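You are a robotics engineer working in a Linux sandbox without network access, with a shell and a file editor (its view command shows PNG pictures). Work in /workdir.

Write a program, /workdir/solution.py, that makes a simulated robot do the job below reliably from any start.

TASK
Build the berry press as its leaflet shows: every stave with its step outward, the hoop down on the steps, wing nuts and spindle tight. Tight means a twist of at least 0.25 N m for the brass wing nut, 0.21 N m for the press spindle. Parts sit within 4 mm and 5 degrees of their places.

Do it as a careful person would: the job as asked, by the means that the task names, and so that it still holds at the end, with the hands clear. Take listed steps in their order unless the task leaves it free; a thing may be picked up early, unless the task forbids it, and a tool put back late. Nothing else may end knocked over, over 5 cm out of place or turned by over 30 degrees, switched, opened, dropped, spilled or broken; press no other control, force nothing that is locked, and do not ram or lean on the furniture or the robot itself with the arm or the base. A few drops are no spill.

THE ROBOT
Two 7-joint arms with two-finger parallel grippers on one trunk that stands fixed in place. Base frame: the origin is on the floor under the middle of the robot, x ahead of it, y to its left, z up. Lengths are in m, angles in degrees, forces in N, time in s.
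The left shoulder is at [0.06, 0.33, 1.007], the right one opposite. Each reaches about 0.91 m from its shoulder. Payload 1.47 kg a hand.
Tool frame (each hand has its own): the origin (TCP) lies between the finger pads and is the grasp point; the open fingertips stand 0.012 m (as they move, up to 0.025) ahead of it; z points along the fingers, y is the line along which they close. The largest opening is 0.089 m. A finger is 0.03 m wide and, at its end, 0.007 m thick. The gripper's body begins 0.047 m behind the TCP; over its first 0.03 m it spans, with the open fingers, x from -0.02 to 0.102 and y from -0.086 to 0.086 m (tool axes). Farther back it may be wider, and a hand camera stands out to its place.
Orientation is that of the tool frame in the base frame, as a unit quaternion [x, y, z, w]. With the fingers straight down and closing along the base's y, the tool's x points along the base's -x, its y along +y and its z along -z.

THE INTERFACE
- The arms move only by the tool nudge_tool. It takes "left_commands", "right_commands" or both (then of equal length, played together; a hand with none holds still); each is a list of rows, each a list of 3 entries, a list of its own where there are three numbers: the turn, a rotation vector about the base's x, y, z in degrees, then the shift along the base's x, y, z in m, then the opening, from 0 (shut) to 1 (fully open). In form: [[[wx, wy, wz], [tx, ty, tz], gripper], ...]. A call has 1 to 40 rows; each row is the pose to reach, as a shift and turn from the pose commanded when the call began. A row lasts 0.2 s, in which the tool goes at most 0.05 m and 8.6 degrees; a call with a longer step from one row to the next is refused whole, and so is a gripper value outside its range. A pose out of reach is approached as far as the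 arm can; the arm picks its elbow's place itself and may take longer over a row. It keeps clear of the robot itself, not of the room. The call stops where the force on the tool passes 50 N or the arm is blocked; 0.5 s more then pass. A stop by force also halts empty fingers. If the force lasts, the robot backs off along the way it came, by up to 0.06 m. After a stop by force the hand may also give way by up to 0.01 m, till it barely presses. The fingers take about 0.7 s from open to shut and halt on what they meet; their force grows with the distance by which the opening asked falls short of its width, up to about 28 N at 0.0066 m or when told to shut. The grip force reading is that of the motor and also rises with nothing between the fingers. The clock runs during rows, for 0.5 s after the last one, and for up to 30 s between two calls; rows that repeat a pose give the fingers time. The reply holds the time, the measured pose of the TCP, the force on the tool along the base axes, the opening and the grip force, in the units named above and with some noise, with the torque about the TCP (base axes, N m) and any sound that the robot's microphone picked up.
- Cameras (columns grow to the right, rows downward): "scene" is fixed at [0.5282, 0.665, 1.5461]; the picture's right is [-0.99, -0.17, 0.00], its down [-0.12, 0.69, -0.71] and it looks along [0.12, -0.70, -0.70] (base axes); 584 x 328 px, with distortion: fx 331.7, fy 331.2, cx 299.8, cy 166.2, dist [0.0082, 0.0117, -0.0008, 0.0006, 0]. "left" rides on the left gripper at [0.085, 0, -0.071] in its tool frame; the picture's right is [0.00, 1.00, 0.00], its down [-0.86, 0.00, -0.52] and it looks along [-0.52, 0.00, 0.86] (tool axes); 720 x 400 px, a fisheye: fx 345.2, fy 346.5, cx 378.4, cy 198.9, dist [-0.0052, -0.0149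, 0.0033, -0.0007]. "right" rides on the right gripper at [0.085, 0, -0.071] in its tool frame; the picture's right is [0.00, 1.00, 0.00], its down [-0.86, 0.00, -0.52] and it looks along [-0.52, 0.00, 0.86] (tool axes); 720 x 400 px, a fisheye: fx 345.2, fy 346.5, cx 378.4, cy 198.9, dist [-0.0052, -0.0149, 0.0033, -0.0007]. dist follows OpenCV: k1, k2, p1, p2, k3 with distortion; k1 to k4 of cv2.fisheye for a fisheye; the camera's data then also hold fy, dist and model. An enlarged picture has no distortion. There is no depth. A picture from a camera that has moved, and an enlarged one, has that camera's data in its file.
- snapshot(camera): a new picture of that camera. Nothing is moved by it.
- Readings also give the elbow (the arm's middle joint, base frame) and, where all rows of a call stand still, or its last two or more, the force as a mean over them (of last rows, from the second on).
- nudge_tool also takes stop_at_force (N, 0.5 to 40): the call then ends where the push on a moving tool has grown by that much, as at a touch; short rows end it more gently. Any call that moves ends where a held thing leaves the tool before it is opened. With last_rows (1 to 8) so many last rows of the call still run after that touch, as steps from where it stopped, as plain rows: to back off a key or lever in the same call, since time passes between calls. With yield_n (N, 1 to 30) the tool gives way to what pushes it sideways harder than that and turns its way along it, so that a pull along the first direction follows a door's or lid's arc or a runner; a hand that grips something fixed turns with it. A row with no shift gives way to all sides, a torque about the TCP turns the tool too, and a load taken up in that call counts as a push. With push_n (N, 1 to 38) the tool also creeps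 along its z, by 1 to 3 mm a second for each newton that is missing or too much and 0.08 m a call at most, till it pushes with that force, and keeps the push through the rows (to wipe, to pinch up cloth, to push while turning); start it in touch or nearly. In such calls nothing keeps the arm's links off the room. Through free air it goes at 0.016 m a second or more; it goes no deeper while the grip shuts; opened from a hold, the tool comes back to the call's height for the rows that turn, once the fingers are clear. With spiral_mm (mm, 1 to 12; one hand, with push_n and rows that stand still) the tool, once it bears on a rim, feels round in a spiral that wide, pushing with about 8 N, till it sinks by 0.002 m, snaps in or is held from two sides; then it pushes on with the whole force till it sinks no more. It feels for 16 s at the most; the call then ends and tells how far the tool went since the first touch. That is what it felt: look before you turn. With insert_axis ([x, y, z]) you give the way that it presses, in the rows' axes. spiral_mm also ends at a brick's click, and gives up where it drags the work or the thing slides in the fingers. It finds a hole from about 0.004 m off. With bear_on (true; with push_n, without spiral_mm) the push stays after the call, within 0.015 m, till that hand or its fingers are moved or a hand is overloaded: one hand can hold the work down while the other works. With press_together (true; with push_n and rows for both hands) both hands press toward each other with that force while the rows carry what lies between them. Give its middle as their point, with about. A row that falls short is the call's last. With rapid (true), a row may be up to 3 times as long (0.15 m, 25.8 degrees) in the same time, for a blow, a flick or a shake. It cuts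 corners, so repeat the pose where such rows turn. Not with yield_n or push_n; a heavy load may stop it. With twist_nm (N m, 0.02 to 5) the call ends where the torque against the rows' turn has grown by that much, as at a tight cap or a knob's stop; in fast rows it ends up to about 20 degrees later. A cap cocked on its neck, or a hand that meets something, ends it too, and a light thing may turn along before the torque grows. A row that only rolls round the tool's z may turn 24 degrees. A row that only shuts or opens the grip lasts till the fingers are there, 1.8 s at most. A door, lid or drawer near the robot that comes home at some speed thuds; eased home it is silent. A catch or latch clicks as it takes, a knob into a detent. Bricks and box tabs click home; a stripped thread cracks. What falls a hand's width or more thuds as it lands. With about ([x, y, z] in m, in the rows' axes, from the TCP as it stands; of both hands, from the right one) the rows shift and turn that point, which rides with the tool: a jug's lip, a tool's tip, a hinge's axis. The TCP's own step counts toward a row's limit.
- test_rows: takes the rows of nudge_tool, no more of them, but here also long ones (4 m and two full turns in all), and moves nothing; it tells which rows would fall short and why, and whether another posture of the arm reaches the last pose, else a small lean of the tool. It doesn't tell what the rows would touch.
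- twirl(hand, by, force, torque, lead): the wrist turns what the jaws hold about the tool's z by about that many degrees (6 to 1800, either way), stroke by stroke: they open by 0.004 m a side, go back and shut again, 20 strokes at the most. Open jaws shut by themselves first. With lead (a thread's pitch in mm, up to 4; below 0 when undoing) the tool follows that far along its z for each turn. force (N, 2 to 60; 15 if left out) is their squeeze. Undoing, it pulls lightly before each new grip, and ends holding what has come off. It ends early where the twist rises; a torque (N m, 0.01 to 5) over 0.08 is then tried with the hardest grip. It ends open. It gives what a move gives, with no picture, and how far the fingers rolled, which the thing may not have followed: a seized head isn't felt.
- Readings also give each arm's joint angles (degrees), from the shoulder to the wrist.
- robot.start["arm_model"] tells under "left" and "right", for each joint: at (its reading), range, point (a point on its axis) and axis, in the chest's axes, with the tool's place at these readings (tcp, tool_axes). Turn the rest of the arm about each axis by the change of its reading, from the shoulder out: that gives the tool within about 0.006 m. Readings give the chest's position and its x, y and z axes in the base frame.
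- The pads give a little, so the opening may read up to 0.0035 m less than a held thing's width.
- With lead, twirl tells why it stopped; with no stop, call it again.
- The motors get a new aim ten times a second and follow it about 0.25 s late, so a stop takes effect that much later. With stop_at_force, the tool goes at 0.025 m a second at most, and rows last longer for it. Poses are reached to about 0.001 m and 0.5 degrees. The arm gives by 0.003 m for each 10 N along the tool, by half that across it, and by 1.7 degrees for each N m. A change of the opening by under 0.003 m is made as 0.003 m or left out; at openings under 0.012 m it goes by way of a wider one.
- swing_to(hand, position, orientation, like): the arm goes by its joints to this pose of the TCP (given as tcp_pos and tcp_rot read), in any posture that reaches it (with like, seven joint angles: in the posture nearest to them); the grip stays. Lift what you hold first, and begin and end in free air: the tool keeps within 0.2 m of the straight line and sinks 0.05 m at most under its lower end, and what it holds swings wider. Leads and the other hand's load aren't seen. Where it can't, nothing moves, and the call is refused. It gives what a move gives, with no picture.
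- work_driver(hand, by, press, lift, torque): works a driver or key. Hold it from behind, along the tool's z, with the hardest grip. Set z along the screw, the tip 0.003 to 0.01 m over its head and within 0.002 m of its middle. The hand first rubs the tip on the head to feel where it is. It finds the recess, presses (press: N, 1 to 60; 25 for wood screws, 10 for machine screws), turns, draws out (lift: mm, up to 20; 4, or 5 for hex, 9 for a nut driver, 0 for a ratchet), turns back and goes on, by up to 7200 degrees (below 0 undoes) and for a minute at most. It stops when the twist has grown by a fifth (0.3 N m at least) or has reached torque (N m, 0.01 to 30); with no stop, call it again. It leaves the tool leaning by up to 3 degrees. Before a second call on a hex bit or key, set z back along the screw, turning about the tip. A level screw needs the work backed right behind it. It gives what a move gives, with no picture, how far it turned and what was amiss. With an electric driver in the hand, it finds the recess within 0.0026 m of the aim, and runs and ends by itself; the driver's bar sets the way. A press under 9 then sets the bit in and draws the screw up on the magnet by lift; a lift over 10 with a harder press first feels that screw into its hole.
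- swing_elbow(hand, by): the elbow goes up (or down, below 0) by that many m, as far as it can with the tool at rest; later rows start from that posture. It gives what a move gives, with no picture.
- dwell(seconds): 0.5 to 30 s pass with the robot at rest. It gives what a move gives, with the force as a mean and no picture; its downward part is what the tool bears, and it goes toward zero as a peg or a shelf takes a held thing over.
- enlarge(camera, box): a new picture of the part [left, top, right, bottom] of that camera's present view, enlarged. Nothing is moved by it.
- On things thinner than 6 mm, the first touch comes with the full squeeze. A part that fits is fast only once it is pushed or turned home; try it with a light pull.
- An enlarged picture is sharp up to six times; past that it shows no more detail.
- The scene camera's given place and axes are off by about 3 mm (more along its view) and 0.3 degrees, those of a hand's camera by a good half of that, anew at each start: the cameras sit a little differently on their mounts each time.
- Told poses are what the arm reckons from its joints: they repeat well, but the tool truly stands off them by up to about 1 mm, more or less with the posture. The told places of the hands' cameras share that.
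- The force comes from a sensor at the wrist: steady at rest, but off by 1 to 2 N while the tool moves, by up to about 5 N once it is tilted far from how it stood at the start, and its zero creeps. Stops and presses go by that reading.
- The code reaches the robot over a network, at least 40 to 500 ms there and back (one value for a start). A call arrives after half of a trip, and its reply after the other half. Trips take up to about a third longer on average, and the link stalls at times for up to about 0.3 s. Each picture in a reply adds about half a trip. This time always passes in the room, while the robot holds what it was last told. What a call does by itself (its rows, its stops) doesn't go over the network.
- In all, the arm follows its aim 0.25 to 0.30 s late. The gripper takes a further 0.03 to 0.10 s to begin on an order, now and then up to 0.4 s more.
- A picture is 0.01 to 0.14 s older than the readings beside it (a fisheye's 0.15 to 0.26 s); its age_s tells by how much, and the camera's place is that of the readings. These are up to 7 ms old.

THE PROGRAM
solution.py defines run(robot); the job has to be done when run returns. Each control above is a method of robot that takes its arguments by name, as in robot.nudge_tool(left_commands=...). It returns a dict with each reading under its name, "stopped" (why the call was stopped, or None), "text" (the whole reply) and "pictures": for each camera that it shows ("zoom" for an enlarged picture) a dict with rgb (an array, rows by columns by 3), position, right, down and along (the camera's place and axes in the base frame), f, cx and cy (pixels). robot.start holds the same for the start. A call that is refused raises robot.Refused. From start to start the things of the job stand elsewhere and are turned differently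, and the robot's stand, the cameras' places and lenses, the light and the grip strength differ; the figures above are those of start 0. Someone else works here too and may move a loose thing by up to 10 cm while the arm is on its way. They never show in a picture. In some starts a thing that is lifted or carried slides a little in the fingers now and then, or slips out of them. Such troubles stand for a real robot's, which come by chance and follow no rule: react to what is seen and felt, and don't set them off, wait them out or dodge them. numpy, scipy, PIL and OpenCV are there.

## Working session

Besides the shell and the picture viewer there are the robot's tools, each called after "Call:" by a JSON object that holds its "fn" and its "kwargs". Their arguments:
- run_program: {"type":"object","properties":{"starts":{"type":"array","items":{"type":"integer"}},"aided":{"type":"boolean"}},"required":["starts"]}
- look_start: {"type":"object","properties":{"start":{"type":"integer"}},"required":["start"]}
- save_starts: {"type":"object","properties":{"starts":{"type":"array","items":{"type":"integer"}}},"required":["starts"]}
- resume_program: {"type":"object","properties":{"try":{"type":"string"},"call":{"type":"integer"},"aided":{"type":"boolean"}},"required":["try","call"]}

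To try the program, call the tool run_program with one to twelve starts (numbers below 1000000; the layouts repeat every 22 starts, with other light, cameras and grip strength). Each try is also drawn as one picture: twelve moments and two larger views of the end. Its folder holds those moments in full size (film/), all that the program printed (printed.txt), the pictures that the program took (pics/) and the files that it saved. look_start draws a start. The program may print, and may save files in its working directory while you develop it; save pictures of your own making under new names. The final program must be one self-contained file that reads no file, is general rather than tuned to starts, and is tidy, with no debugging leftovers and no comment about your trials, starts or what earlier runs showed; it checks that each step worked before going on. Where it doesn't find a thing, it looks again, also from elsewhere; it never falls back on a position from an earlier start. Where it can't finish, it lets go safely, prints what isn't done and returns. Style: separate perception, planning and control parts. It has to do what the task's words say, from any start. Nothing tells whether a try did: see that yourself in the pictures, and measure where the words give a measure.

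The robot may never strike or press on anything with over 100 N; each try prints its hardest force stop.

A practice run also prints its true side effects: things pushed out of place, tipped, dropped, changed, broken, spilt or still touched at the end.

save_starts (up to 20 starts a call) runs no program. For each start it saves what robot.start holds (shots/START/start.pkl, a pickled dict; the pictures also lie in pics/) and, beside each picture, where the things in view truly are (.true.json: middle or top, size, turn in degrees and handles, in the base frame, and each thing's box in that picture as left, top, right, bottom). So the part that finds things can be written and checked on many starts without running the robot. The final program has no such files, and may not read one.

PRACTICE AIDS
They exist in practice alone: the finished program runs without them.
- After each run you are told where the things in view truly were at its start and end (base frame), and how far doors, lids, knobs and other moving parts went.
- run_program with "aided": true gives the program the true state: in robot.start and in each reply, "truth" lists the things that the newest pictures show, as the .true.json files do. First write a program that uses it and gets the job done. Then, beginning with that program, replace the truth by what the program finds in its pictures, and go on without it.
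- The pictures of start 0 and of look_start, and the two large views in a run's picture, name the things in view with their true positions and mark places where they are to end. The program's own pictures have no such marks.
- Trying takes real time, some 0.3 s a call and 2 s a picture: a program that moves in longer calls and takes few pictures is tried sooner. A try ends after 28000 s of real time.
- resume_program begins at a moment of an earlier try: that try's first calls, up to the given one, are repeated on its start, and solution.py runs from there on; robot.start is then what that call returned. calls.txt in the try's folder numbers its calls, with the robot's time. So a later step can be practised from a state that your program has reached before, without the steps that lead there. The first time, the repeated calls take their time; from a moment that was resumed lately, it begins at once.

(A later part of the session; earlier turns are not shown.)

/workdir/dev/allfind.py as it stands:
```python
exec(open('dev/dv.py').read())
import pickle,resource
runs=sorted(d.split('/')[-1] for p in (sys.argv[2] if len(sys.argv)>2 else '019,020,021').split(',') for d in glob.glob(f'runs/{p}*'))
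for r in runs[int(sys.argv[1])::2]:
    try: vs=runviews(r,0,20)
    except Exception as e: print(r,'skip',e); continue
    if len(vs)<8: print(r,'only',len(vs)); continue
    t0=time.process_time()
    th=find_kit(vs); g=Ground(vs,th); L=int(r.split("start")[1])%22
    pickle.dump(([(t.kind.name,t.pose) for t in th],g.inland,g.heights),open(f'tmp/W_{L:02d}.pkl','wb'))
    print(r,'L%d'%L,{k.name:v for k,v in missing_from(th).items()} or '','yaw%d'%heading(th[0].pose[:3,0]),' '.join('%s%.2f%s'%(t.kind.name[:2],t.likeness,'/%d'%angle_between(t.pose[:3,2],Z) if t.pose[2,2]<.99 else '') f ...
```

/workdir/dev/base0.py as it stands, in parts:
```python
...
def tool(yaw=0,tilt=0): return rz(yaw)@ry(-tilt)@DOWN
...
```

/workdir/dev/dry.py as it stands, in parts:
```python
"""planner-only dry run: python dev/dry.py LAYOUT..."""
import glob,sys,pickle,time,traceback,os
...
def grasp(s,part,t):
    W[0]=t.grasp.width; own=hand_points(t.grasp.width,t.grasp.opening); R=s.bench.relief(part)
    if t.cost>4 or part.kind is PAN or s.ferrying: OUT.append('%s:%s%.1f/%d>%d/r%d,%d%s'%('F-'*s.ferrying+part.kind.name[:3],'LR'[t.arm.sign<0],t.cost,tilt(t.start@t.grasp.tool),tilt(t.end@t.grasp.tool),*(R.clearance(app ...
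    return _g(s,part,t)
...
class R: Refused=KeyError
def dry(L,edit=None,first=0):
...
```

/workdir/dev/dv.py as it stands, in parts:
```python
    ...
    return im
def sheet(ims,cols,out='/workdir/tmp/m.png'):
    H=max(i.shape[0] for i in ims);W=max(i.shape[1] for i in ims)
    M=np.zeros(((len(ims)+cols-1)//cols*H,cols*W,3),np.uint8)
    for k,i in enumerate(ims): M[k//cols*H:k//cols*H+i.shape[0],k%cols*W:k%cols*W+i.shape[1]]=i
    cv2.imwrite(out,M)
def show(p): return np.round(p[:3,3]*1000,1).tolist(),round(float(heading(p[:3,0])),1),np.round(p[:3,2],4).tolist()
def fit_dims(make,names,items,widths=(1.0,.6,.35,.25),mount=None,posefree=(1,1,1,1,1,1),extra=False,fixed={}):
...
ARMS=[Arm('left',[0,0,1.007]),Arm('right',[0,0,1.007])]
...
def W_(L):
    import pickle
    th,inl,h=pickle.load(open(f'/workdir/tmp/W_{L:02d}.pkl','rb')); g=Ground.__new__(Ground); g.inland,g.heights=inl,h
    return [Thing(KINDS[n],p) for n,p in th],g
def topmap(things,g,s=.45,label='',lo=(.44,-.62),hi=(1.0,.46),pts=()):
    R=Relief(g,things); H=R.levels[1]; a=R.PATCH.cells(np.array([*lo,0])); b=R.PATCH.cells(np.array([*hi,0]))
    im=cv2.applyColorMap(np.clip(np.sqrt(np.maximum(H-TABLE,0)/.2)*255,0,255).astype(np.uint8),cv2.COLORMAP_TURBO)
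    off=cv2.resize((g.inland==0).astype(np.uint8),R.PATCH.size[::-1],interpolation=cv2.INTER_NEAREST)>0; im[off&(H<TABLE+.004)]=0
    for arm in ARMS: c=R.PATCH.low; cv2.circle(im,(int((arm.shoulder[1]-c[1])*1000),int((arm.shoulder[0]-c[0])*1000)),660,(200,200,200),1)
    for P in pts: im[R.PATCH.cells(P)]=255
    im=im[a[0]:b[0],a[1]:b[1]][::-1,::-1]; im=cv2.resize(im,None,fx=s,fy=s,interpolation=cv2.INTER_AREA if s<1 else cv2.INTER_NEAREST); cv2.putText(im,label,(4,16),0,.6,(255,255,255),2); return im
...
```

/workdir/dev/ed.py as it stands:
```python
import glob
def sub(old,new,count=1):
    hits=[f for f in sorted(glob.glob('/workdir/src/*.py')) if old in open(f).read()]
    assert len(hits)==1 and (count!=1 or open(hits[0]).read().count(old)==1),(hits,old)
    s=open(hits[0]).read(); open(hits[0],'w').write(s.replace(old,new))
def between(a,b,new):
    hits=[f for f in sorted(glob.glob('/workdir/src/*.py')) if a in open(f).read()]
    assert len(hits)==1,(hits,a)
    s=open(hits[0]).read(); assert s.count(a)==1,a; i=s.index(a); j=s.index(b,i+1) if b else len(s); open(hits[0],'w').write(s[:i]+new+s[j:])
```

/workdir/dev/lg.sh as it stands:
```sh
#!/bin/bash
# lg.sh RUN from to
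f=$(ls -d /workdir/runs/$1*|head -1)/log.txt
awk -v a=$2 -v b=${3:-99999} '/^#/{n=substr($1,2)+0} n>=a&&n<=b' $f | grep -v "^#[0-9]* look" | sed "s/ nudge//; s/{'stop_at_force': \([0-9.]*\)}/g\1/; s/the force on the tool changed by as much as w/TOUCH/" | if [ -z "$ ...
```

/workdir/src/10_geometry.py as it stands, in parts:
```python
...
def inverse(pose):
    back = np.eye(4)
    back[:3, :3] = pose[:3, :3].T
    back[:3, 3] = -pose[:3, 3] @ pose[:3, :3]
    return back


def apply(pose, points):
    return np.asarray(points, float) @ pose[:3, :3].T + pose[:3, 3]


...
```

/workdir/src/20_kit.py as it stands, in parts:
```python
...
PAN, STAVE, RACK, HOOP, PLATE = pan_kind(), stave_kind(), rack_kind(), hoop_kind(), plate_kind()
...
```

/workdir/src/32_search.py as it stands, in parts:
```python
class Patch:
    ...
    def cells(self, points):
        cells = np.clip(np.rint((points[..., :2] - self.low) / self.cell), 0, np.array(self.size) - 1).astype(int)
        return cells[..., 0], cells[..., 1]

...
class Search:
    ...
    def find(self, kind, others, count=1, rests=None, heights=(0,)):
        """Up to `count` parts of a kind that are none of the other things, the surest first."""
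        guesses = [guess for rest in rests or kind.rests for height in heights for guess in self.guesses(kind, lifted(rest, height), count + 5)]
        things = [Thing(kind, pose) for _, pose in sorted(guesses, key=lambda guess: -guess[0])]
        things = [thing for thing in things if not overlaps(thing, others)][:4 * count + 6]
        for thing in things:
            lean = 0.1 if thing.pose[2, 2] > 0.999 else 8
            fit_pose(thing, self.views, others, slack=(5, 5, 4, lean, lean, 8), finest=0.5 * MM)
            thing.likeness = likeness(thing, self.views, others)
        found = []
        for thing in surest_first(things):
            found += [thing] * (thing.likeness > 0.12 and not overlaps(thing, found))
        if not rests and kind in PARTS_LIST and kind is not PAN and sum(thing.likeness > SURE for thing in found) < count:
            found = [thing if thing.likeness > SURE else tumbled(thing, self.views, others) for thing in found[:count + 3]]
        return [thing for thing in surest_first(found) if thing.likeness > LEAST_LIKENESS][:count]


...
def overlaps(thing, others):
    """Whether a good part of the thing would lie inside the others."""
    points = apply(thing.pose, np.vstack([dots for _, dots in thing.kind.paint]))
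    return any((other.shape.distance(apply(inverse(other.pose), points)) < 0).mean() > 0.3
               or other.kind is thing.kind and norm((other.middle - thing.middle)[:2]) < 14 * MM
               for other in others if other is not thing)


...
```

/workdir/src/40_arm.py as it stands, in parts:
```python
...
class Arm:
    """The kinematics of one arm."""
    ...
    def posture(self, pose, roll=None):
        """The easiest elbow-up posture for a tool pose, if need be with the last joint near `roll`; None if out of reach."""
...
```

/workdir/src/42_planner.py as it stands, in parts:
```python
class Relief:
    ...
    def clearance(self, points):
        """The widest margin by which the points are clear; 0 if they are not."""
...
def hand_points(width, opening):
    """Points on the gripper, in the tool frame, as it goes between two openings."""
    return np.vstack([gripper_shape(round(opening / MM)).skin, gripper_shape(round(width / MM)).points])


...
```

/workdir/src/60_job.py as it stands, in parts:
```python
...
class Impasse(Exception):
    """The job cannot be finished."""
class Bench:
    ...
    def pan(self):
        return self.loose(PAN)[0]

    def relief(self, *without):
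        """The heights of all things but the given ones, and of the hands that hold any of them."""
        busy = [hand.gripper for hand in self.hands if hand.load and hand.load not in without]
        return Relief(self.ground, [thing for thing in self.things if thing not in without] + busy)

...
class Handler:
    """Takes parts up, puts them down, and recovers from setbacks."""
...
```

```bash
cd /workdir && python - <<'E'
exec(open('dev/ed.py').read())
sub('''            found += [thing] * (thing.likeness > 0.12 and not overlaps(thing, found))
''','''            if thing.likeness > 0.12 and not overlaps(thing, found):
                found.append(thing)
''')
E
cat > tmp/a.py <<'E'
import sys; sys.argv=['x']; exec(open('dev/dry.py').read())
src=open('dev/dv.py').read(); exec(src[src.index('def sheet'):src.index('def show')]); exec(src[src.index('def topmap'):]); ARMS=[Arm('left',[0,0,1.007]),Arm('right',[0,0,1.007])]
ims=[]
_g2=Handler.grasp
class Done(Exception): pass
def g(s,part,t):
    own=hand_points(t.grasp.width,t.grasp.opening); R=s.bench.relief(part); P=apply(t.end@t.grasp.tool,own); r=R.clearance(P)
    if part.kind is STAVE and (r<=2):
        bad=R.levels[r+1][R.PATCH.cells(P)]>P[:,2]
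        sys.stdout.write('room %d gap %.0f tool-in-part %s bad(tool) %s..%s pan %s joints %s\n'%(r,(t.grasp.opening-t.grasp.width)*1000,(t.grasp.tool[:3,3]*1000).round(),(own[bad].min(0)*1000).round(),(own[bad].max(0)*1000).round(),(apply(inverse(s.bench.pan.pose),P[bad]).mean(0)*1000).round(),[t.arm.posture(p@t.grasp.tool).joints.round() for p in(t.start,t.end)]))
    if part.kind is HOOP: raise Impasse('x')
    return _g2(s,part,t)
Handler.grasp=g
for L in (8,3,2,16): dry(L)
E
export OMP_NUM_THREADS=1; python dev/allfind.py 0 021_start59 & python tmp/a.py; wait; python - <<'E'
exec(open('dev/dv.py').read())
sheet([topmap(*W_(0),2.5,'0',lo=(.5,-.55),hi=(.75,-.28)),topmap(*W_(15),2.5,'15',lo=(.68,-.55),hi=(.93,-.28))],2)
E
```

```text
room 1 gap 14 tool-in-part [ 0.  0. 87.] bad(tool) [ 23. -40. -64.]..[ 23. -40. -64.] pan [-111.   -6.  167.] joints [array([ -7.,  15.,   1., 122.,  -0.,  43.,  -0.]), array([ 27.,  22.,  -1., 110.,   0.,  48.,  76.])]
L8 21s pan(600, 50, -54) rod671 pan:R7.3/30>30/r20,12 sta:L6.3/0>0/r20,1 
  !!FAILED x hoop
021_start59 L15  yaw-89 pa0.85 ho0.82 pl0.67 be0.90 ra0.80 ra0.72 bo0.78 tu0.84 tu0.83 sp0.64/81 wi0.78 wi0.73/47 st 0.75 37s
room 1 gap 14 tool-in-part [ 0.  0. 87.] bad(tool) [ 23. -40. -64.]..[ 23. -40. -64.] pan [-111.   -6.  167.] joints [array([ -9.,  20.,   5., 115.,  -2.,  46.,   8.]), array([ 33.,  24.,  -4., 105.,   2.,  50.,  80.])]
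L3 25s pan(602, 15, -52) rod661 pan:R7.1/30>30/r20,20 sta:L6.4/0>0/r20,1 sta:R4.4/8>7/r5,3 
  !!FAILED x hoop
room 2 gap 14 tool-in-part [ 0.  0. 87.] bad(tool) [ 23. -40. -68.]..[ 24. -33. -60.] pan [-109.   -5.  168.] joints [array([  0.,  31.,  -4.,  98.,   3.,  52., -16.]), array([ 33.,  24.,  -8., 107.,   4.,  50.,  72.])]
room 2 gap 14 tool-in-part [ 0.  0. 94.] bad(tool) [-23.  36. -60.]..[-22.  40. -55.] pan [109.   6. 168.] joints [array([ 10.,  28.,   5., 100.,  -3.,  52.,  16.]), array([ 28.,  50.,   1.,  62.,  -1.,  68., -20.])]
L2 42s pan(607, 38, -56) rod669 pan:R7.3/30>30/r20,20 sta:R6.9/0>0/r8,2 
  !!FAILED x hoop
room 1 gap 14 tool-in-part [ 1.  0. 93.] bad(tool) [-16.   7. -15.]..[-16.   7. -15.] pan [ 30.  58. 117.] joints [array([-60.,  27.,  68., 133., -64.,  26.,  52.]), array([ 23.,  56.,  11.,  57.,  13.,  57., -68.])]
L16 34s pan(602, -85, -45) rod642 pan:R2.4/15>15/r20,12 sta:L10.1/22>23/r20,1 
  !!FAILED x hoop
```

View /workdir/tmp/m.png

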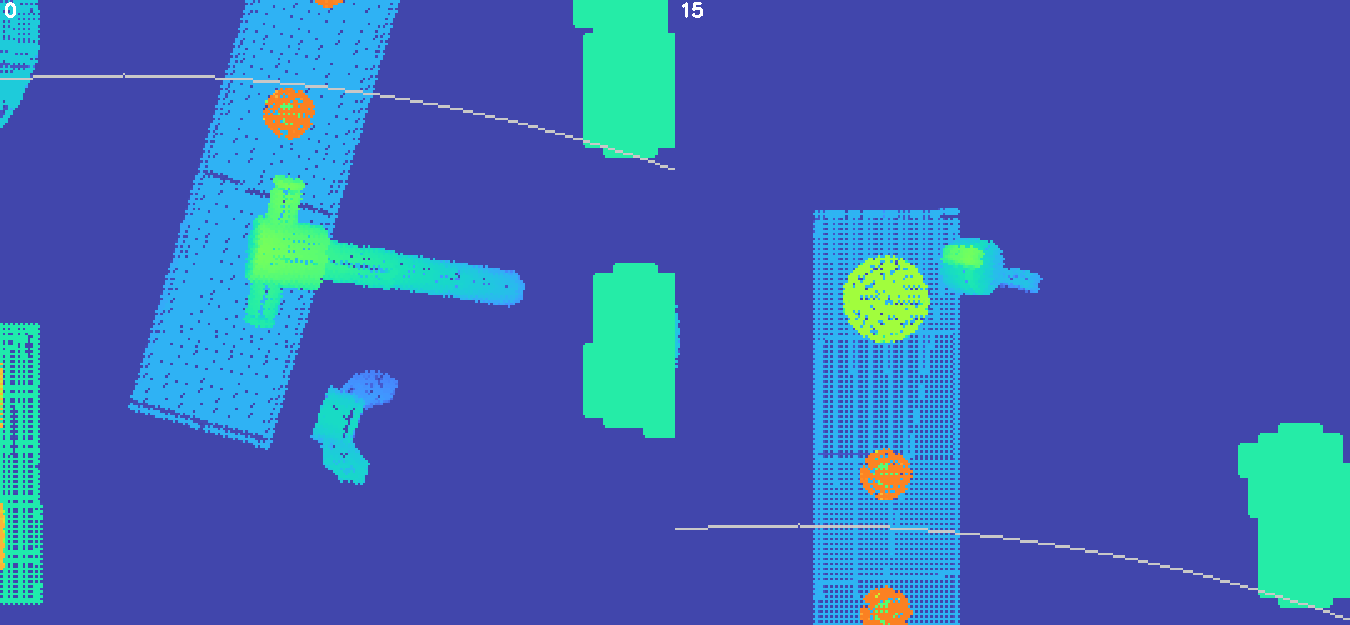

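```bash
cd /workdir && W=200 dev/lg.sh 021_start56 344 358; W=150 dev/lg.sh 019_start36 419 424
```

```text
    align pan moved 0.7 1.7 0.6 rot 0.04 0.12 -0.19 score 0.73
    seated wing nut (548.7 139.9 899.2 y41.1 t0.2) moved -0.1 -0.2 1.1 rot 0.1 -0.1 -0.4 score 0.80 0.81 0.79 
#345 t759 l 2  (549.6 139.8 976.7 y41.4 t0.3) F 0.6 -0.4 -0.8 w55.6 j7 61  
#346 t762 l 14 g7 (549.1 140.4 927.8 y41.4 t0.3) F 0.7 -0.3 -0.8 w55.6 j7 60  
#347 t764 l 2  (549.0 140.4 932.2 y41.4 t0.3) F 0.7 -0.3 -0.9 w55.6 j7 60  
#348 t764 l 2  (548.4 139.3 927.6 y41.4 t0.3) F 0.6 -0.4 -1.0 w55.6 j7 60  
#349 t766 l 2  (548.4 139.4 927.7 y41.4 t0.3) F 0.3 -0.2 -0.8 w20.0 j7 60  
#350 t770 l 11 {'push_n': 4, 'twist_nm': 0.15} (550.2 139.7 926.6 y160.8 t0.5) F 1.3 -0.1 2.9 w20.0 j7 -176  
   TEXT left hand out of reach, approached as far as the arm can: row 11 (row 11: joint 7 at its end (1 is at the shoulder); short by 0.0 m and 2.0 degrees)
#351 t771 l 2  (548.6 139.7 923.9 y160.8 t0.3) F 1.0 -0.2 -1.0 w56.0 j7 -175 e -1.6 0.0 -2.7 
#352 t776 l 17  (548.4 139.3 927.2 y160.7 t0.1) F 0.4 -0.3 -0.7 w56.0 j7 175  
#353 t777 l 2  (548.6 139.5 927.2 y160.5 t0.2) F 0.5 -0.2 -0.8 w56.0 j7 175  
#354 t778 l 2  (549.0 140.3 927.5 y160.7 t0.3) F 1.2 1.5 -0.5 w20.0 j7 175  
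#355 t783 l 16 {'push_n': 4, 'twist_nm': 0.15} (548.6 140.6 926.2 y162.1 t0.2) F -1.6 2.8 4.2 w20.0 j7 -176  
   TEXT left hand out of reach, approached as far as the arm can: row 16 (row 16: joint 7 at its end (1 is at the shoulder); short by 0.0 m and 2.0 degrees)
#356 t784 l 2  (548.6 140.6 926.2 y161.9 t0.3) F 0.5 -0.3 -0.8 w56.0 j7 -176  
#357 t789 l 17  (548.9 140.4 927.2 y162.2 t0.2) F 0.5 0.2 -1.0 w56.0 j7 175 e 0.3 -0.2 -3.0 
#358 t790 l 2  (548.5 139.6 925.2 y162.1 t0.2) F 0.6 -0.2 -0.7 w56.0 j7 175  
#419 t1042 r 21  (533.2 -490.3 828.8 y55.4 t20.0) F -0.6 0.4 0.1 w60.0 j7 -55  
    refit spindle (544.9 -473.7 752.4 y142.7 t85.7) moved 0.1 0.6 1.7 rot -8.4 -14.6 -2.2 score 0.89 
#421 t1044 r 4  (513.5 -477.9 829.1 y47.6 t24.0) F -0.6 0.2 0.1 w27.9 j7 -32  
#422 t1047 r 14 g7 (526.8 -487.3 774.1 y47.6 t23.9) F -0.6 0.2 0.3 w27.9 j7 -28  TOUCH
#423 t1048 r 2  (526.8 -487.2 774.0 y47.6 t24.0) F -0.7 0.2 0.5 w27.9 j7 -28  
#424 t1050 r 5  (511.7 -477.8 831.7 y47.6 t24.0) F -0.6 0.1 0.1 w27.9 j7 -32  
!! PRINT 424 Setback: the fingers did not get round the spindle.
```

```bash
cd /workdir && wc -l src/* && cat src/10_geometry.py src/20_kit.py
```

```text
   256 src/10_geometry.py
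   180 src/20_kit.py
   260 src/30_perception.py
   289 src/32_search.py
   111 src/40_arm.py
   322 src/42_planner.py
   188 src/50_control.py
   441 src/60_job.py
  2047 total
"""Builds the berry press as its leaflet shows.

The file has five parts: geometry and the shapes of the kit, perception, planning, control, and the job itself.
Lengths are in metres and angles in degrees; a pose is a 4 x 4 matrix.
"""
import collections
import contextlib
import copy
import functools
import itertools

import cv2
import numpy as np
from scipy.spatial import ConvexHull
from scipy.spatial.transform import Rotation

# ======================================================================================================================
# Geometry
# ======================================================================================================================

X, Y, Z = np.eye(3)
MM = 0.001
TABLE = 0.74
norm = np.linalg.norm


def unit(vector):
    return vector / (norm(vector, axis=-1, keepdims=True) + 1e-12)


def turn(vector):
    """Pose that turns about the origin by a rotation vector."""
    pose = np.eye(4)
    pose[:3, :3] = cv2.Rodrigues(np.radians(np.asarray(vector, float)))[0]
    return pose


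def shift(vector):
    pose = np.eye(4)
    pose[:3, 3] = vector
    return pose


def frame(origin, y_axis, z_axis):
    """Pose with the given z axis, and its y axis as near to the given one as can be."""
    z_axis = unit(np.asarray(z_axis, float))
    x_axis = unit(np.cross(y_axis, z_axis))
    pose = shift(origin)
    pose[:3, :3] = np.column_stack([x_axis, np.cross(z_axis, x_axis), z_axis])
    return pose


def inverse(pose):
    back = np.eye(4)
    back[:3, :3] = pose[:3, :3].T
    back[:3, 3] = -pose[:3, 3] @ pose[:3, :3]
    return back


def apply(pose, points):
    return np.asarray(points, float) @ pose[:3, :3].T + pose[:3, 3]


def rotation_between(start, end):
    """Rotation vector, in base axes, that takes one pose's orientation to another's."""
    return Rotation.from_matrix(end[:3, :3] @ start[:3, :3].T).as_rotvec(degrees=True)


def displaced(pose, rotation, offset):
    """The pose turned about its own origin and shifted, both in base axes."""
    moved = turn(rotation) @ pose
    moved[:3, 3] = pose[:3, 3] + offset
    return moved


def interpolate(start, end, step, angle=7.5):
    """Poses from just after `start` up to `end`, no farther apart than the given step and angle."""
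    rotation, offset = rotation_between(start, end), end[:3, 3] - start[:3, 3]
    count = int(max(norm(offset) / step, norm(rotation) / angle)) + 1
    return [displaced(start, rotation * k / count, offset * k / count) for k in range(1, count + 1)]


def apart(first, second):
    return norm(first[:3, 3] - second[:3, 3])


def lifted(pose, height):
    return shift(Z * height) @ pose


def bearing(angle):
    return np.array([np.cos(np.radians(angle)), np.sin(np.radians(angle)), 0.0])


def heading(vector):
    return np.degrees(np.arctan2(vector[1], vector[0]))


def angle_between(first, second):
    return np.degrees(np.arccos(np.clip(unit(first) @ unit(second), -1, 1)))


def wrapped(angle, period=360):
    return (angle + period / 2) % period - period / 2


def ramp(value, zero, one):
    return np.clip((value - zero) / (one - zero), 0, 1)


def levelled(pose):
    """The pose with its z axis set upright."""
    return frame(pose[:3, 3], pose[:3, 1], Z)


def circle(radius, z=0.0, sides=32, phase=0.0):
    angles = np.radians(phase + np.arange(sides) * 360 / sides)
    return np.column_stack([radius * np.cos(angles), radius * np.sin(angles), np.full(sides, z)])


def lathe(*profile):
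    """Corners of a round body about the z axis, from (radius, z) pairs."""
    return np.vstack([circle(radius, z) for radius, z in profile])


def cylinder(radius, low, high):
    return lathe((radius, low), (radius, high))


def box(xs, ys, zs):
    return np.array(list(itertools.product(xs, ys, zs)), float)


def wall(inner, outer, low, high, sides, phase=0.0):
    """The convex pieces of a ring about the z axis."""
    rings = [circle(radius, z, sides, phase) for radius in (inner, outer) for z in (low, high)]
    return [np.vstack([ring[[k - 1, k]] for ring in rings]) for k in range(sides)]


def disc(radius):
    return cv2.getStructuringElement(cv2.MORPH_ELLIPSE, (2 * radius + 1,) * 2)


def in_line(centres, radii, points, eye):
    """For each of some balls, which of the points lie on a line of sight that goes through it."""
    toward = centres - eye
    return (toward ** 2).sum(1)[:, None] - (toward @ unit(points - eye).T) ** 2 < radii[:, None] ** 2


class Solid:
    """A convex body: its face planes, its edges with the normals on either side, and its surface triangles."""

    def __init__(self, corners):
        hull = ConvexHull(corners)
        self.corners = corners[hull.vertices]
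        self.centre = self.corners.mean(0)
        self.radius = norm(self.corners - self.centre, axis=1).max()
        self.planes = hull.equations[np.unique(hull.equations.round(6), axis=0, return_index=True)[1]]
        self.triangles = corners[hull.simplices]
        self.edges = []
        normals = hull.equations[:, :3]
        for face, neighbours in enumerate(hull.neighbors):
            for corner, other in enumerate(neighbours):
                if face < other and normals[face] @ normals[other] < 0.9999:
                    start, end = corners[np.delete(hull.simplices[face], corner)]
                    self.edges.append((start, end, normals[face], normals[other]))

    def distance(self, points):
        return (points @ self.planes[:, :3].T + self.planes[:, 3]).max(1)

    def hides(self, points, eye, margin):
        """Whether the body, grown by the margin, lies between each point and the eye."""
        at_point = points @ self.planes[:, :3].T + self.planes[:, 3] - margin
        slope = self.planes[:, :3] @ eye + self.planes[:, 3] - margin - at_point
        crossing = -at_point / np.where(slope == 0, 1e-12, slope)
        enter = np.where(slope < 0, crossing, 0).max(1)
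        leave = np.where(slope >= 0, crossing, 1).min(1)
        return np.maximum(enter, 0) < np.minimum(leave, 1)


class Shape:
    """A rigid part: convex bodies plus marks, which are closed outlines on a face. Sizes are given in millimetres.

    `points` are spaced along its edges for matching with pictures, `skin` over its surface for keeping clear of it.
    Bodies listed as `plain` take up room but show no edge worth matching.
    """

    def __init__(self, bodies, marks=(), plain=(), spacing=3.0, pores=2.0):
        self.pieces = bodies, marks, plain
        self.solids = [Solid(np.asarray(corners, float) * MM) for corners in [*bodies, *plain]]
        samples = []
        for solid in self.solids[:len(bodies)]:
            own = np.vstack([self._sample(*edge, spacing * MM) for edge in solid.edges])
            for other in self.solids:
                if other is not solid:
                    own = own[other.distance(own[:, :3]) > 1e-5]
            samples.append(own)
        for outline, facing in marks:
            samples += [self._sample(start * MM, end * MM, facing, -facing * 0, spacing * MM)
                        for start, end in zip(outline, np.roll(outline, -1, 0))]
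        self.points, self.tangents, self.normals, self.other_normals = np.split(np.vstack(samples), 4, axis=1)
        self.sharp = (self.normals * self.other_normals).sum(1) < 0.8
        self.corners = np.vstack([solid.corners for solid in self.solids])
        self.centres = np.array([solid.centre for solid in self.solids])
        self.radii = np.array([solid.radius for solid in self.solids])
        self.middle = (self.corners.min(0) + self.corners.max(0)) / 2
        self.radius = norm(self.corners - self.middle, axis=1).max()
        self.skin = self._cover(pores * MM)

    @staticmethod
    def _sample(start, end, normal, other_normal, spacing):
        count = max(1, int(round(norm(end - start) / spacing)))
        points = start + (np.arange(count)[:, None] + 0.5) / count * (end - start)
        return np.hstack([points, np.tile([*unit(end - start), *normal, *other_normal], (count, 1))])

    def _cover(self, spacing):
        points = [self.corners]
        for a, b, c in np.vstack([solid.triangles for solid in self.solids]):
            steps = np.linspace(0, 1, int(max(norm(b - a), norm(c - a)) / spacing) + 2)
            u, v = (grid.reshape(-1, 1) for grid in np.meshgrid(steps, steps))
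            points.append((a + u * (b - a) + v * (c - a))[(u + v)[:, 0] < 1.001])
        points = np.vstack(points)
        return points[np.unique(np.round(points / spacing) @ [1, 1e3, 1e6], return_index=True)[1]]

    def joined(self, other, offset):
        """This shape with another one fixed to it at an offset."""
        bodies, marks, plain = self.pieces
        more_bodies, more_marks, _ = other.pieces
        return Shape([*bodies, *(body + offset / MM for body in more_bodies)],
                     [*marks, *((outline + offset / MM, facing) for outline, facing in more_marks)], plain)

    def distance(self, points):
        return np.min([solid.distance(points) for solid in self.solids], axis=0)

    def contains(self, points):
        """Whether any of the points lies inside."""
        near = (points ** 2).sum(1) - 2 * self.centres @ points.T < (self.radii ** 2 - (self.centres ** 2).sum(1))[:, None]
        return any((solid.distance(points[within]) < 0).any() for solid, within in zip(self.solids, near))

    def outline(self, eye):
        """Which edge points make a contour or a crease for an eye in the part's frame."""
        sight = eye - self.points
        first, second = (self.normals * sight).sum(1) > 0, (self.other_normals * sight).sum(1) > 0
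        seen = np.flatnonzero((first != second) | (self.sharp & first))
        return seen[~self.hides(self.points[seen], eye, -0.05 * MM)]

    def hides(self, points, eye, margin):
        hidden = np.zeros(len(points), bool)
        behind = in_line(self.centres, self.radii + 2 * abs(margin), points, eye)
        for k in np.flatnonzero(behind.any(1)):
            near = behind[k] & ~hidden
            if near.any() and self.solids[k].distance(eye[None])[0] > margin:
                hidden[near] = self.solids[k].hides(points[near], eye, margin)
        return hidden


# ======================================================================================================================
# The kit and the gripper (the shapes are given in millimetres)
# ======================================================================================================================

Grip = collections.namedtuple("Grip", "point line width cost")


class Kind:
    """A kind of part.

    `paint` pairs colours with points inside the part that show them. `rests` are the turns from upright to the ways in
    which it can lie. It looks the same every `period` degrees about its z axis (0: it is round). Each of its `grips`
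    is the point between the pads, the line along which they close, the part's width there, and a cost.
    """

    def __init__(self, name, shape, paint, period=360, rests=(), grips=(), flips=False):
        self.name, self.shape, self.period = name, shape, period
        self.paint = [(colour, np.asarray(points, float) * MM) for colour, points in paint]
        self.rests = [self._resting(turn(rotation)) for rotation in [Z * 0, *rests]]
        self.twins = [turn(Z * angle) for angle in range(0, 360, period or 30)]
        if flips:
            self.twins += [shift(2 * shape.middle) @ turn(X * 180) @ twin for twin in self.twins]
        self.grips = [Grip(np.asarray(point, float) * MM, line, width * MM, cost) for point, line, width, cost in grips]

    def _resting(self, turned):
        middle = apply(turned, self.shape.middle)
        return shift([-middle[0], -middle[1], TABLE - apply(turned, self.shape.corners)[:, 2].min()]) @ turned


def dotted(start, end, count=6):
    return np.linspace(start, end, count)


def pan_kind():
    """Origin on the table under its middle; the rods stand on the x axis, the spout points along -y."""
    corner = 1 / np.cos(np.radians(15))
    dish = [cylinder(99, 0, 12), *wall(58.3 * corner, 80.6 * corner, 12, 37.7, 12), *wall(96, 100, 12, 29.3, 15, 90)]
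    lugs = [box((side * 94, side * 125.6), (-13.5, 13.5), (6, 27.9)) for side in (-1, 1)]
    rods = [cylinder(4, 27.9, 147) + X * side * 112 for side in (-1, 1)]
    threads = [lathe((3.7, 147), (3.7, 169.8), (2.8, 171)) + X * side * 112 for side in (-1, 1)]
    spout = np.vstack([box((-21, 21), [-92], (6, 28)), box((-11, 11), [-119], (6, 17))])
    wedge = np.array([[63.3, -2.7, 37.7], [77.7, -6.5, 37.7], [77.7, 6.5, 37.7], [63.3, 2.7, 37.7]])
    marks = [circle(radius * corner, 37.7, 12) for radius in (58.3, 80.6)] + [circle(radius, 29.3, 30, 90) for radius in (94.8, 99.2)]
    marks += [apply(turn(Z * angle), wedge) for angle in range(0, 360, 30)]
    shape = Shape([*lugs, *threads], [(mark, Z) for mark in marks], [*dish, spout, *rods], spacing=4)
    return Kind("pan", shape, [("red", circle(90, 25, 12)), ("red", box((-5, 0, 5), (-109, -113), [15]))],
                grips=[(bearing(angle) * 69.4 + Z * 30, bearing(angle), 22.5, 0) for angle in range(15, 360, 30)])


def stave_kind():
    """Origin in the middle of its foot; the step faces +y."""
    upper = np.vstack([box((-12.5, 12.5), (-7, 1), (83, 93)), box((-12.5, 12.5), (-7, -3.5), [105])])
    grips = [(Z * height, line, width, cost + extra) for height, cost in ((71, 0), (52, 1), (30, 4), (8, 5)) for line, width, extra in ((Y, 14, 0), (X, 25, 2))]
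    return Kind("stave", Shape([box((-12.5, 12.5), (-7, 7), (0, 83)), upper]), [("wood", dotted([0, 0, 35], [0, -4, 98]))],
                rests=[X * 90, X * -90, Y * 90, Y * -90], grips=[*grips, ([0, -3, 95], X, 25, 7)])


def rack_kind():
    return Kind("rack", Shape([box((-55, 55), (-70, 70), (0, 23.5))], spacing=4), [("wood", box((-48, 0, 48), (-62, 0, 62), [21]))], 180)


def hoop_kind():
    marks = [(circle(radius, z, 96), facing) for radius in (72, 74.5) for z, facing in ((16, Z), (0, -Z))]
    shape = Shape([], marks, wall(72.5, 75, 0.2, 15.8, 24, 7.5), spacing=5)
    return Kind("hoop", shape, [("steel", circle(73.2, 15.5, 24))], 0, grips=[([73.2, 0, 12], X, 4, 0)])


def plate_kind():
    shape = Shape([cylinder(56.8, 0, 14), cylinder(22, 14, 18), cylinder(12, 18, 51.7)])
    return Kind("plate", shape, [("red", dotted(Z * 18, Z * 50)), ("wood", circle(42, 13, 10))], 0, [X * 140],
                [(Z * 34, Y, 24, 0), (Z * 46, Y, 24, 0.8)])


def tube_kind():
    shape = Shape([cylinder(8.85, 0, 101)], [(circle(5.6, 101, 24), Z), (circle(5.6, 0, 24), -Z)])
    grips = [(Z * height, Y, 18, cost) for height, cost in ((72, 0), (88, 0.8), (50, 3))]
    return Kind("tube", shape, [("black", dotted(Z * 18, Z * 88, 8))], 0, [X * 90], grips, flips=True)


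def board_kind():
    """The board with the pegs on which the tubes stand."""
    bodies = [box((-145, 145), (-28, 28), (0, 10)), cylinder(16, 10, 48) + X * 110.5]
    shape = Shape(bodies, [(circle(7.7, 48, 16) + X * 110.5, Z)], [cylinder(3.5, 10, 34) + X * x for x in (-14.7, 40.2)], spacing=4)
    return Kind("board", shape, [("pale", box((-135, -70, 0, 70, 135), (-19, 19), [9]))])


def beam_kind():
    """Origin in the middle of its underside, its length along x."""
    marks = [(circle(8.7, 28, 24), Z), *((circle(4.65, 22, 16) + X * side * 112, Z) for side in (-1, 1))]
    shape = Shape([box((-127.8, 127.8), (-16, 16), (0, 22)), cylinder(14.8, 22, 28)], marks, spacing=4)
    paint = [("wood", box((-122, -90, -50, 50, 90, 122), (-7, 7), [18])), ("brass", circle(12, 27, 8))]
    return Kind("beam", shape, paint, 180, [X * 90, Y * 177], [(Z * 13, Y, 32, 0), (Z * 14, Z, 28, 2)])


def nut_kind():
    """Origin in the middle of its seat, the wings along x."""
    wing = [(8, 3), (19, 8), (22.7, 16), (21.2, 23), (15.2, 23), (8, 13)]
    wings = [[(side * x, y, z) for x, z in wing for y in (-2, 2)] for side in (-1, 1)]
    shape = Shape([cylinder(9.9, 0, 13), *wings], [(circle(4.15, 13, 16), Z), (circle(4.15, 0, 16), -Z)], spacing=1.5)
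    paint = [("brass", [*circle(7, 8, 6), *box((-14, 14), [0], [12]), *box((-18, 18), [0], [18])])]
    grips = [(Z * 8.5, bearing(90 + skew), 20, abs(skew) / 15) for skew in (0, -12, 12, -24, 24)]
    return Kind("wing nut", shape, paint, 180, [X * 108], [*grips, (Z * 16, X, 45.5, 3), ([16, 0, 19], Y, 4, 6), ([27, 0, 16], Y, 4, 6)])


def spindle_kind():
    """Origin under its head, the shaft down the z axis, the tommy bar along x."""
    tommy = cylinder(5, -29, 29)[:, ::-1] + Z * 18
    pin = lathe((5.8, -30), (5.8, -80), (3.8, -83))
    shape = Shape([cylinder(11.8, 0, 25.5), tommy, cylinder(6.7, -30, 0), pin], spacing=2)
    paint = [("red", box((-6, 6), [0], (5, 12, 20))), ("steel", [*dotted(Z * -35, Z * -76), *box((-25, -18, 18, 25), [0], [18])])]
    grips = [(Z * 16, Y, 23.6, 0), *((Z * -22, bearing(skew), 13.6, 0) for skew in (0, -12, 12, -24, 24)), (Z * -48, X, 11.6, 3)]
    grips += [([29, 0, 18], apply(turn(X * skew), Z), 10, 9) for skew in (0, -12, 12)]
    return Kind("spindle", shape, paint, 180, [X * 85.5, X * 180], grips)


PAN, STAVE, RACK, HOOP, PLATE = pan_kind(), stave_kind(), rack_kind(), hoop_kind(), plate_kind()
TUBE, BOARD, BEAM, NUT, SPINDLE = tube_kind(), board_kind(), beam_kind(), nut_kind(), spindle_kind()
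PARTS_LIST = {PAN: 1, STAVE: 12, HOOP: 1, PLATE: 1, TUBE: 2, BEAM: 1, NUT: 2, SPINDLE: 1}
BOARD_TOP, RACK_TOP, PAN_TOP = 10 * MM, 23.5 * MM, 37.7 * MM
RODS = box((-112, 112), [0], [0]) * MM
POCKET_RADIUS = 69.3 * MM
RACK_SLOTS = box((-28, 28), (-48, 0, 48), [7.7]) * MM

Seat = collections.namedtuple("Seat", "name kind pose entry gap", defaults=[0.0])
Thread = collections.namedtuple("Thread", "pitch twist")
THREADS = {NUT: Thread(1.25 * MM, 0.25), SPINDLE: Thread(2 * MM, 0.21)}


def leaflet_seats():
    """Where each part goes in the pan's frame, in the leaflet's order.

    A part first meets the press at `entry` above its place, and is let go at `gap` above it.
    """
    pockets = [turn(Z * (15 + 30 * k)) @ shift([0, POCKET_RADIUS, 0.0165]) for k in range(12)]
    return [*(Seat(f"stave {k + 1}", STAVE, pose, 0.0215) for k, pose in enumerate(pockets)),
            Seat("hoop", HOOP, shift(Z * 0.0995), 0.03, 0.022),
            Seat("plate", PLATE, shift(Z * 0.0165), 0.105, 0.012),
            *(Seat(f"tube {k + 1}", TUBE, shift(rod + Z * 0.028), 0.143, 0.02) for k, rod in enumerate(RODS)),
            Seat("beam", BEAM, shift(Z * 0.129), 0.042),
            *(Seat(f"wing nut {k + 1}", NUT, shift(rod + Z * 0.151), 0.02, 0.008) for k, rod in enumerate(RODS)),
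            Seat("spindle", SPINDLE, shift(Z * 0.157), 0.083, 0.048)]


def sits(part, place, leeway=0.0):
    """Whether a part is in its place, or no more than `leeway` above it."""
    local = inverse(place) @ part.pose
    offset = apply(local, part.shape.middle) - part.shape.middle
    upright = abs(local[2, 2]) if part.kind is TUBE else local[2, 2]
    facing = part.kind is not STAVE or local[1, 1] > 0.98
    return norm(offset[:2]) < 4 * MM and -5 * MM < offset[2] < 3.5 * MM + leeway and upright > np.cos(np.radians(5)) and facing


def fingertips_shape():
    """The lines that the open fingers show to their own camera, in the tool frame."""
    lines = [[(16.7, 51.4, 5), (16.7, 51.4, -30)], [(15.2, 46.5, 10.5), (15.2, 50.5, 10.5)],
             [(10, 44.4, 11), (-10, 44.4, 11)], [(-14.3, 44.4, 5), (-14.3, 44.4, -22)]]
    return Shape([], [(np.array(line) * [1, side, 1], -Z) for line in lines for side in (-1, 1)], [cylinder(1, -99, -98)], spacing=2)


def fingertip(width):
    """How far the fingertips stand ahead of the tool's origin at an opening."""
    return np.sqrt(0.0547 ** 2 - (width / 2 - 0.009) ** 2) - 0.0297


@functools.cache
def gripper_shape(opening):
    """The gripper with its camera in the tool frame, at an opening in whole millimetres."""
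    half, tip = opening / 2, fingertip(opening * MM) / MM
    knuckle = min(half + 52, 86)
    finger = [np.vstack([box((-16, 16), (half, half + 7), (tip - 46, tip - 2.5)), box((-13.5, 13.5), (half, half + 7), [tip])]),
              box((-10, 10), (half + 6, half + 12.5), (tip - 46, tip - 11)),
              np.vstack([box((-16, 16), (half, half + 16), (tip - 42, tip - 54)), box((-16, 16), (12, 28), [-47])]),
              np.vstack([box((-10, 10), [half + 16], [tip - 44]), box((-7, 7), [knuckle], (tip - 68, tip - 86)), box((-10, 10), [30], [-75])])]
    sections = [(-45, 19, 46), (-55, 22, 53), (-100, 29, 52), (-145, 37, 48)]
    body = np.vstack([box((-x * a, x * a), (-y * b, y * b), [z]) for z, x, y in sections for a, b in ((1, 0.75), (0.55, 1))])
    stalk = np.vstack([box((78, 96), (-6, 6), [-92]), box([30], (-6, 6), (-118, -136))])
    fittings = [box((-57, -25), (-22, 22), (-120, -81)), box((76, 106), (-14, 14), (-98, -65)), stalk, cylinder(44, -280, -145)]
    return Shape([part * [1, side, 1] for part in finger for side in (-1, 1)], plain=[body, *fittings], spacing=4, pores=5)
```

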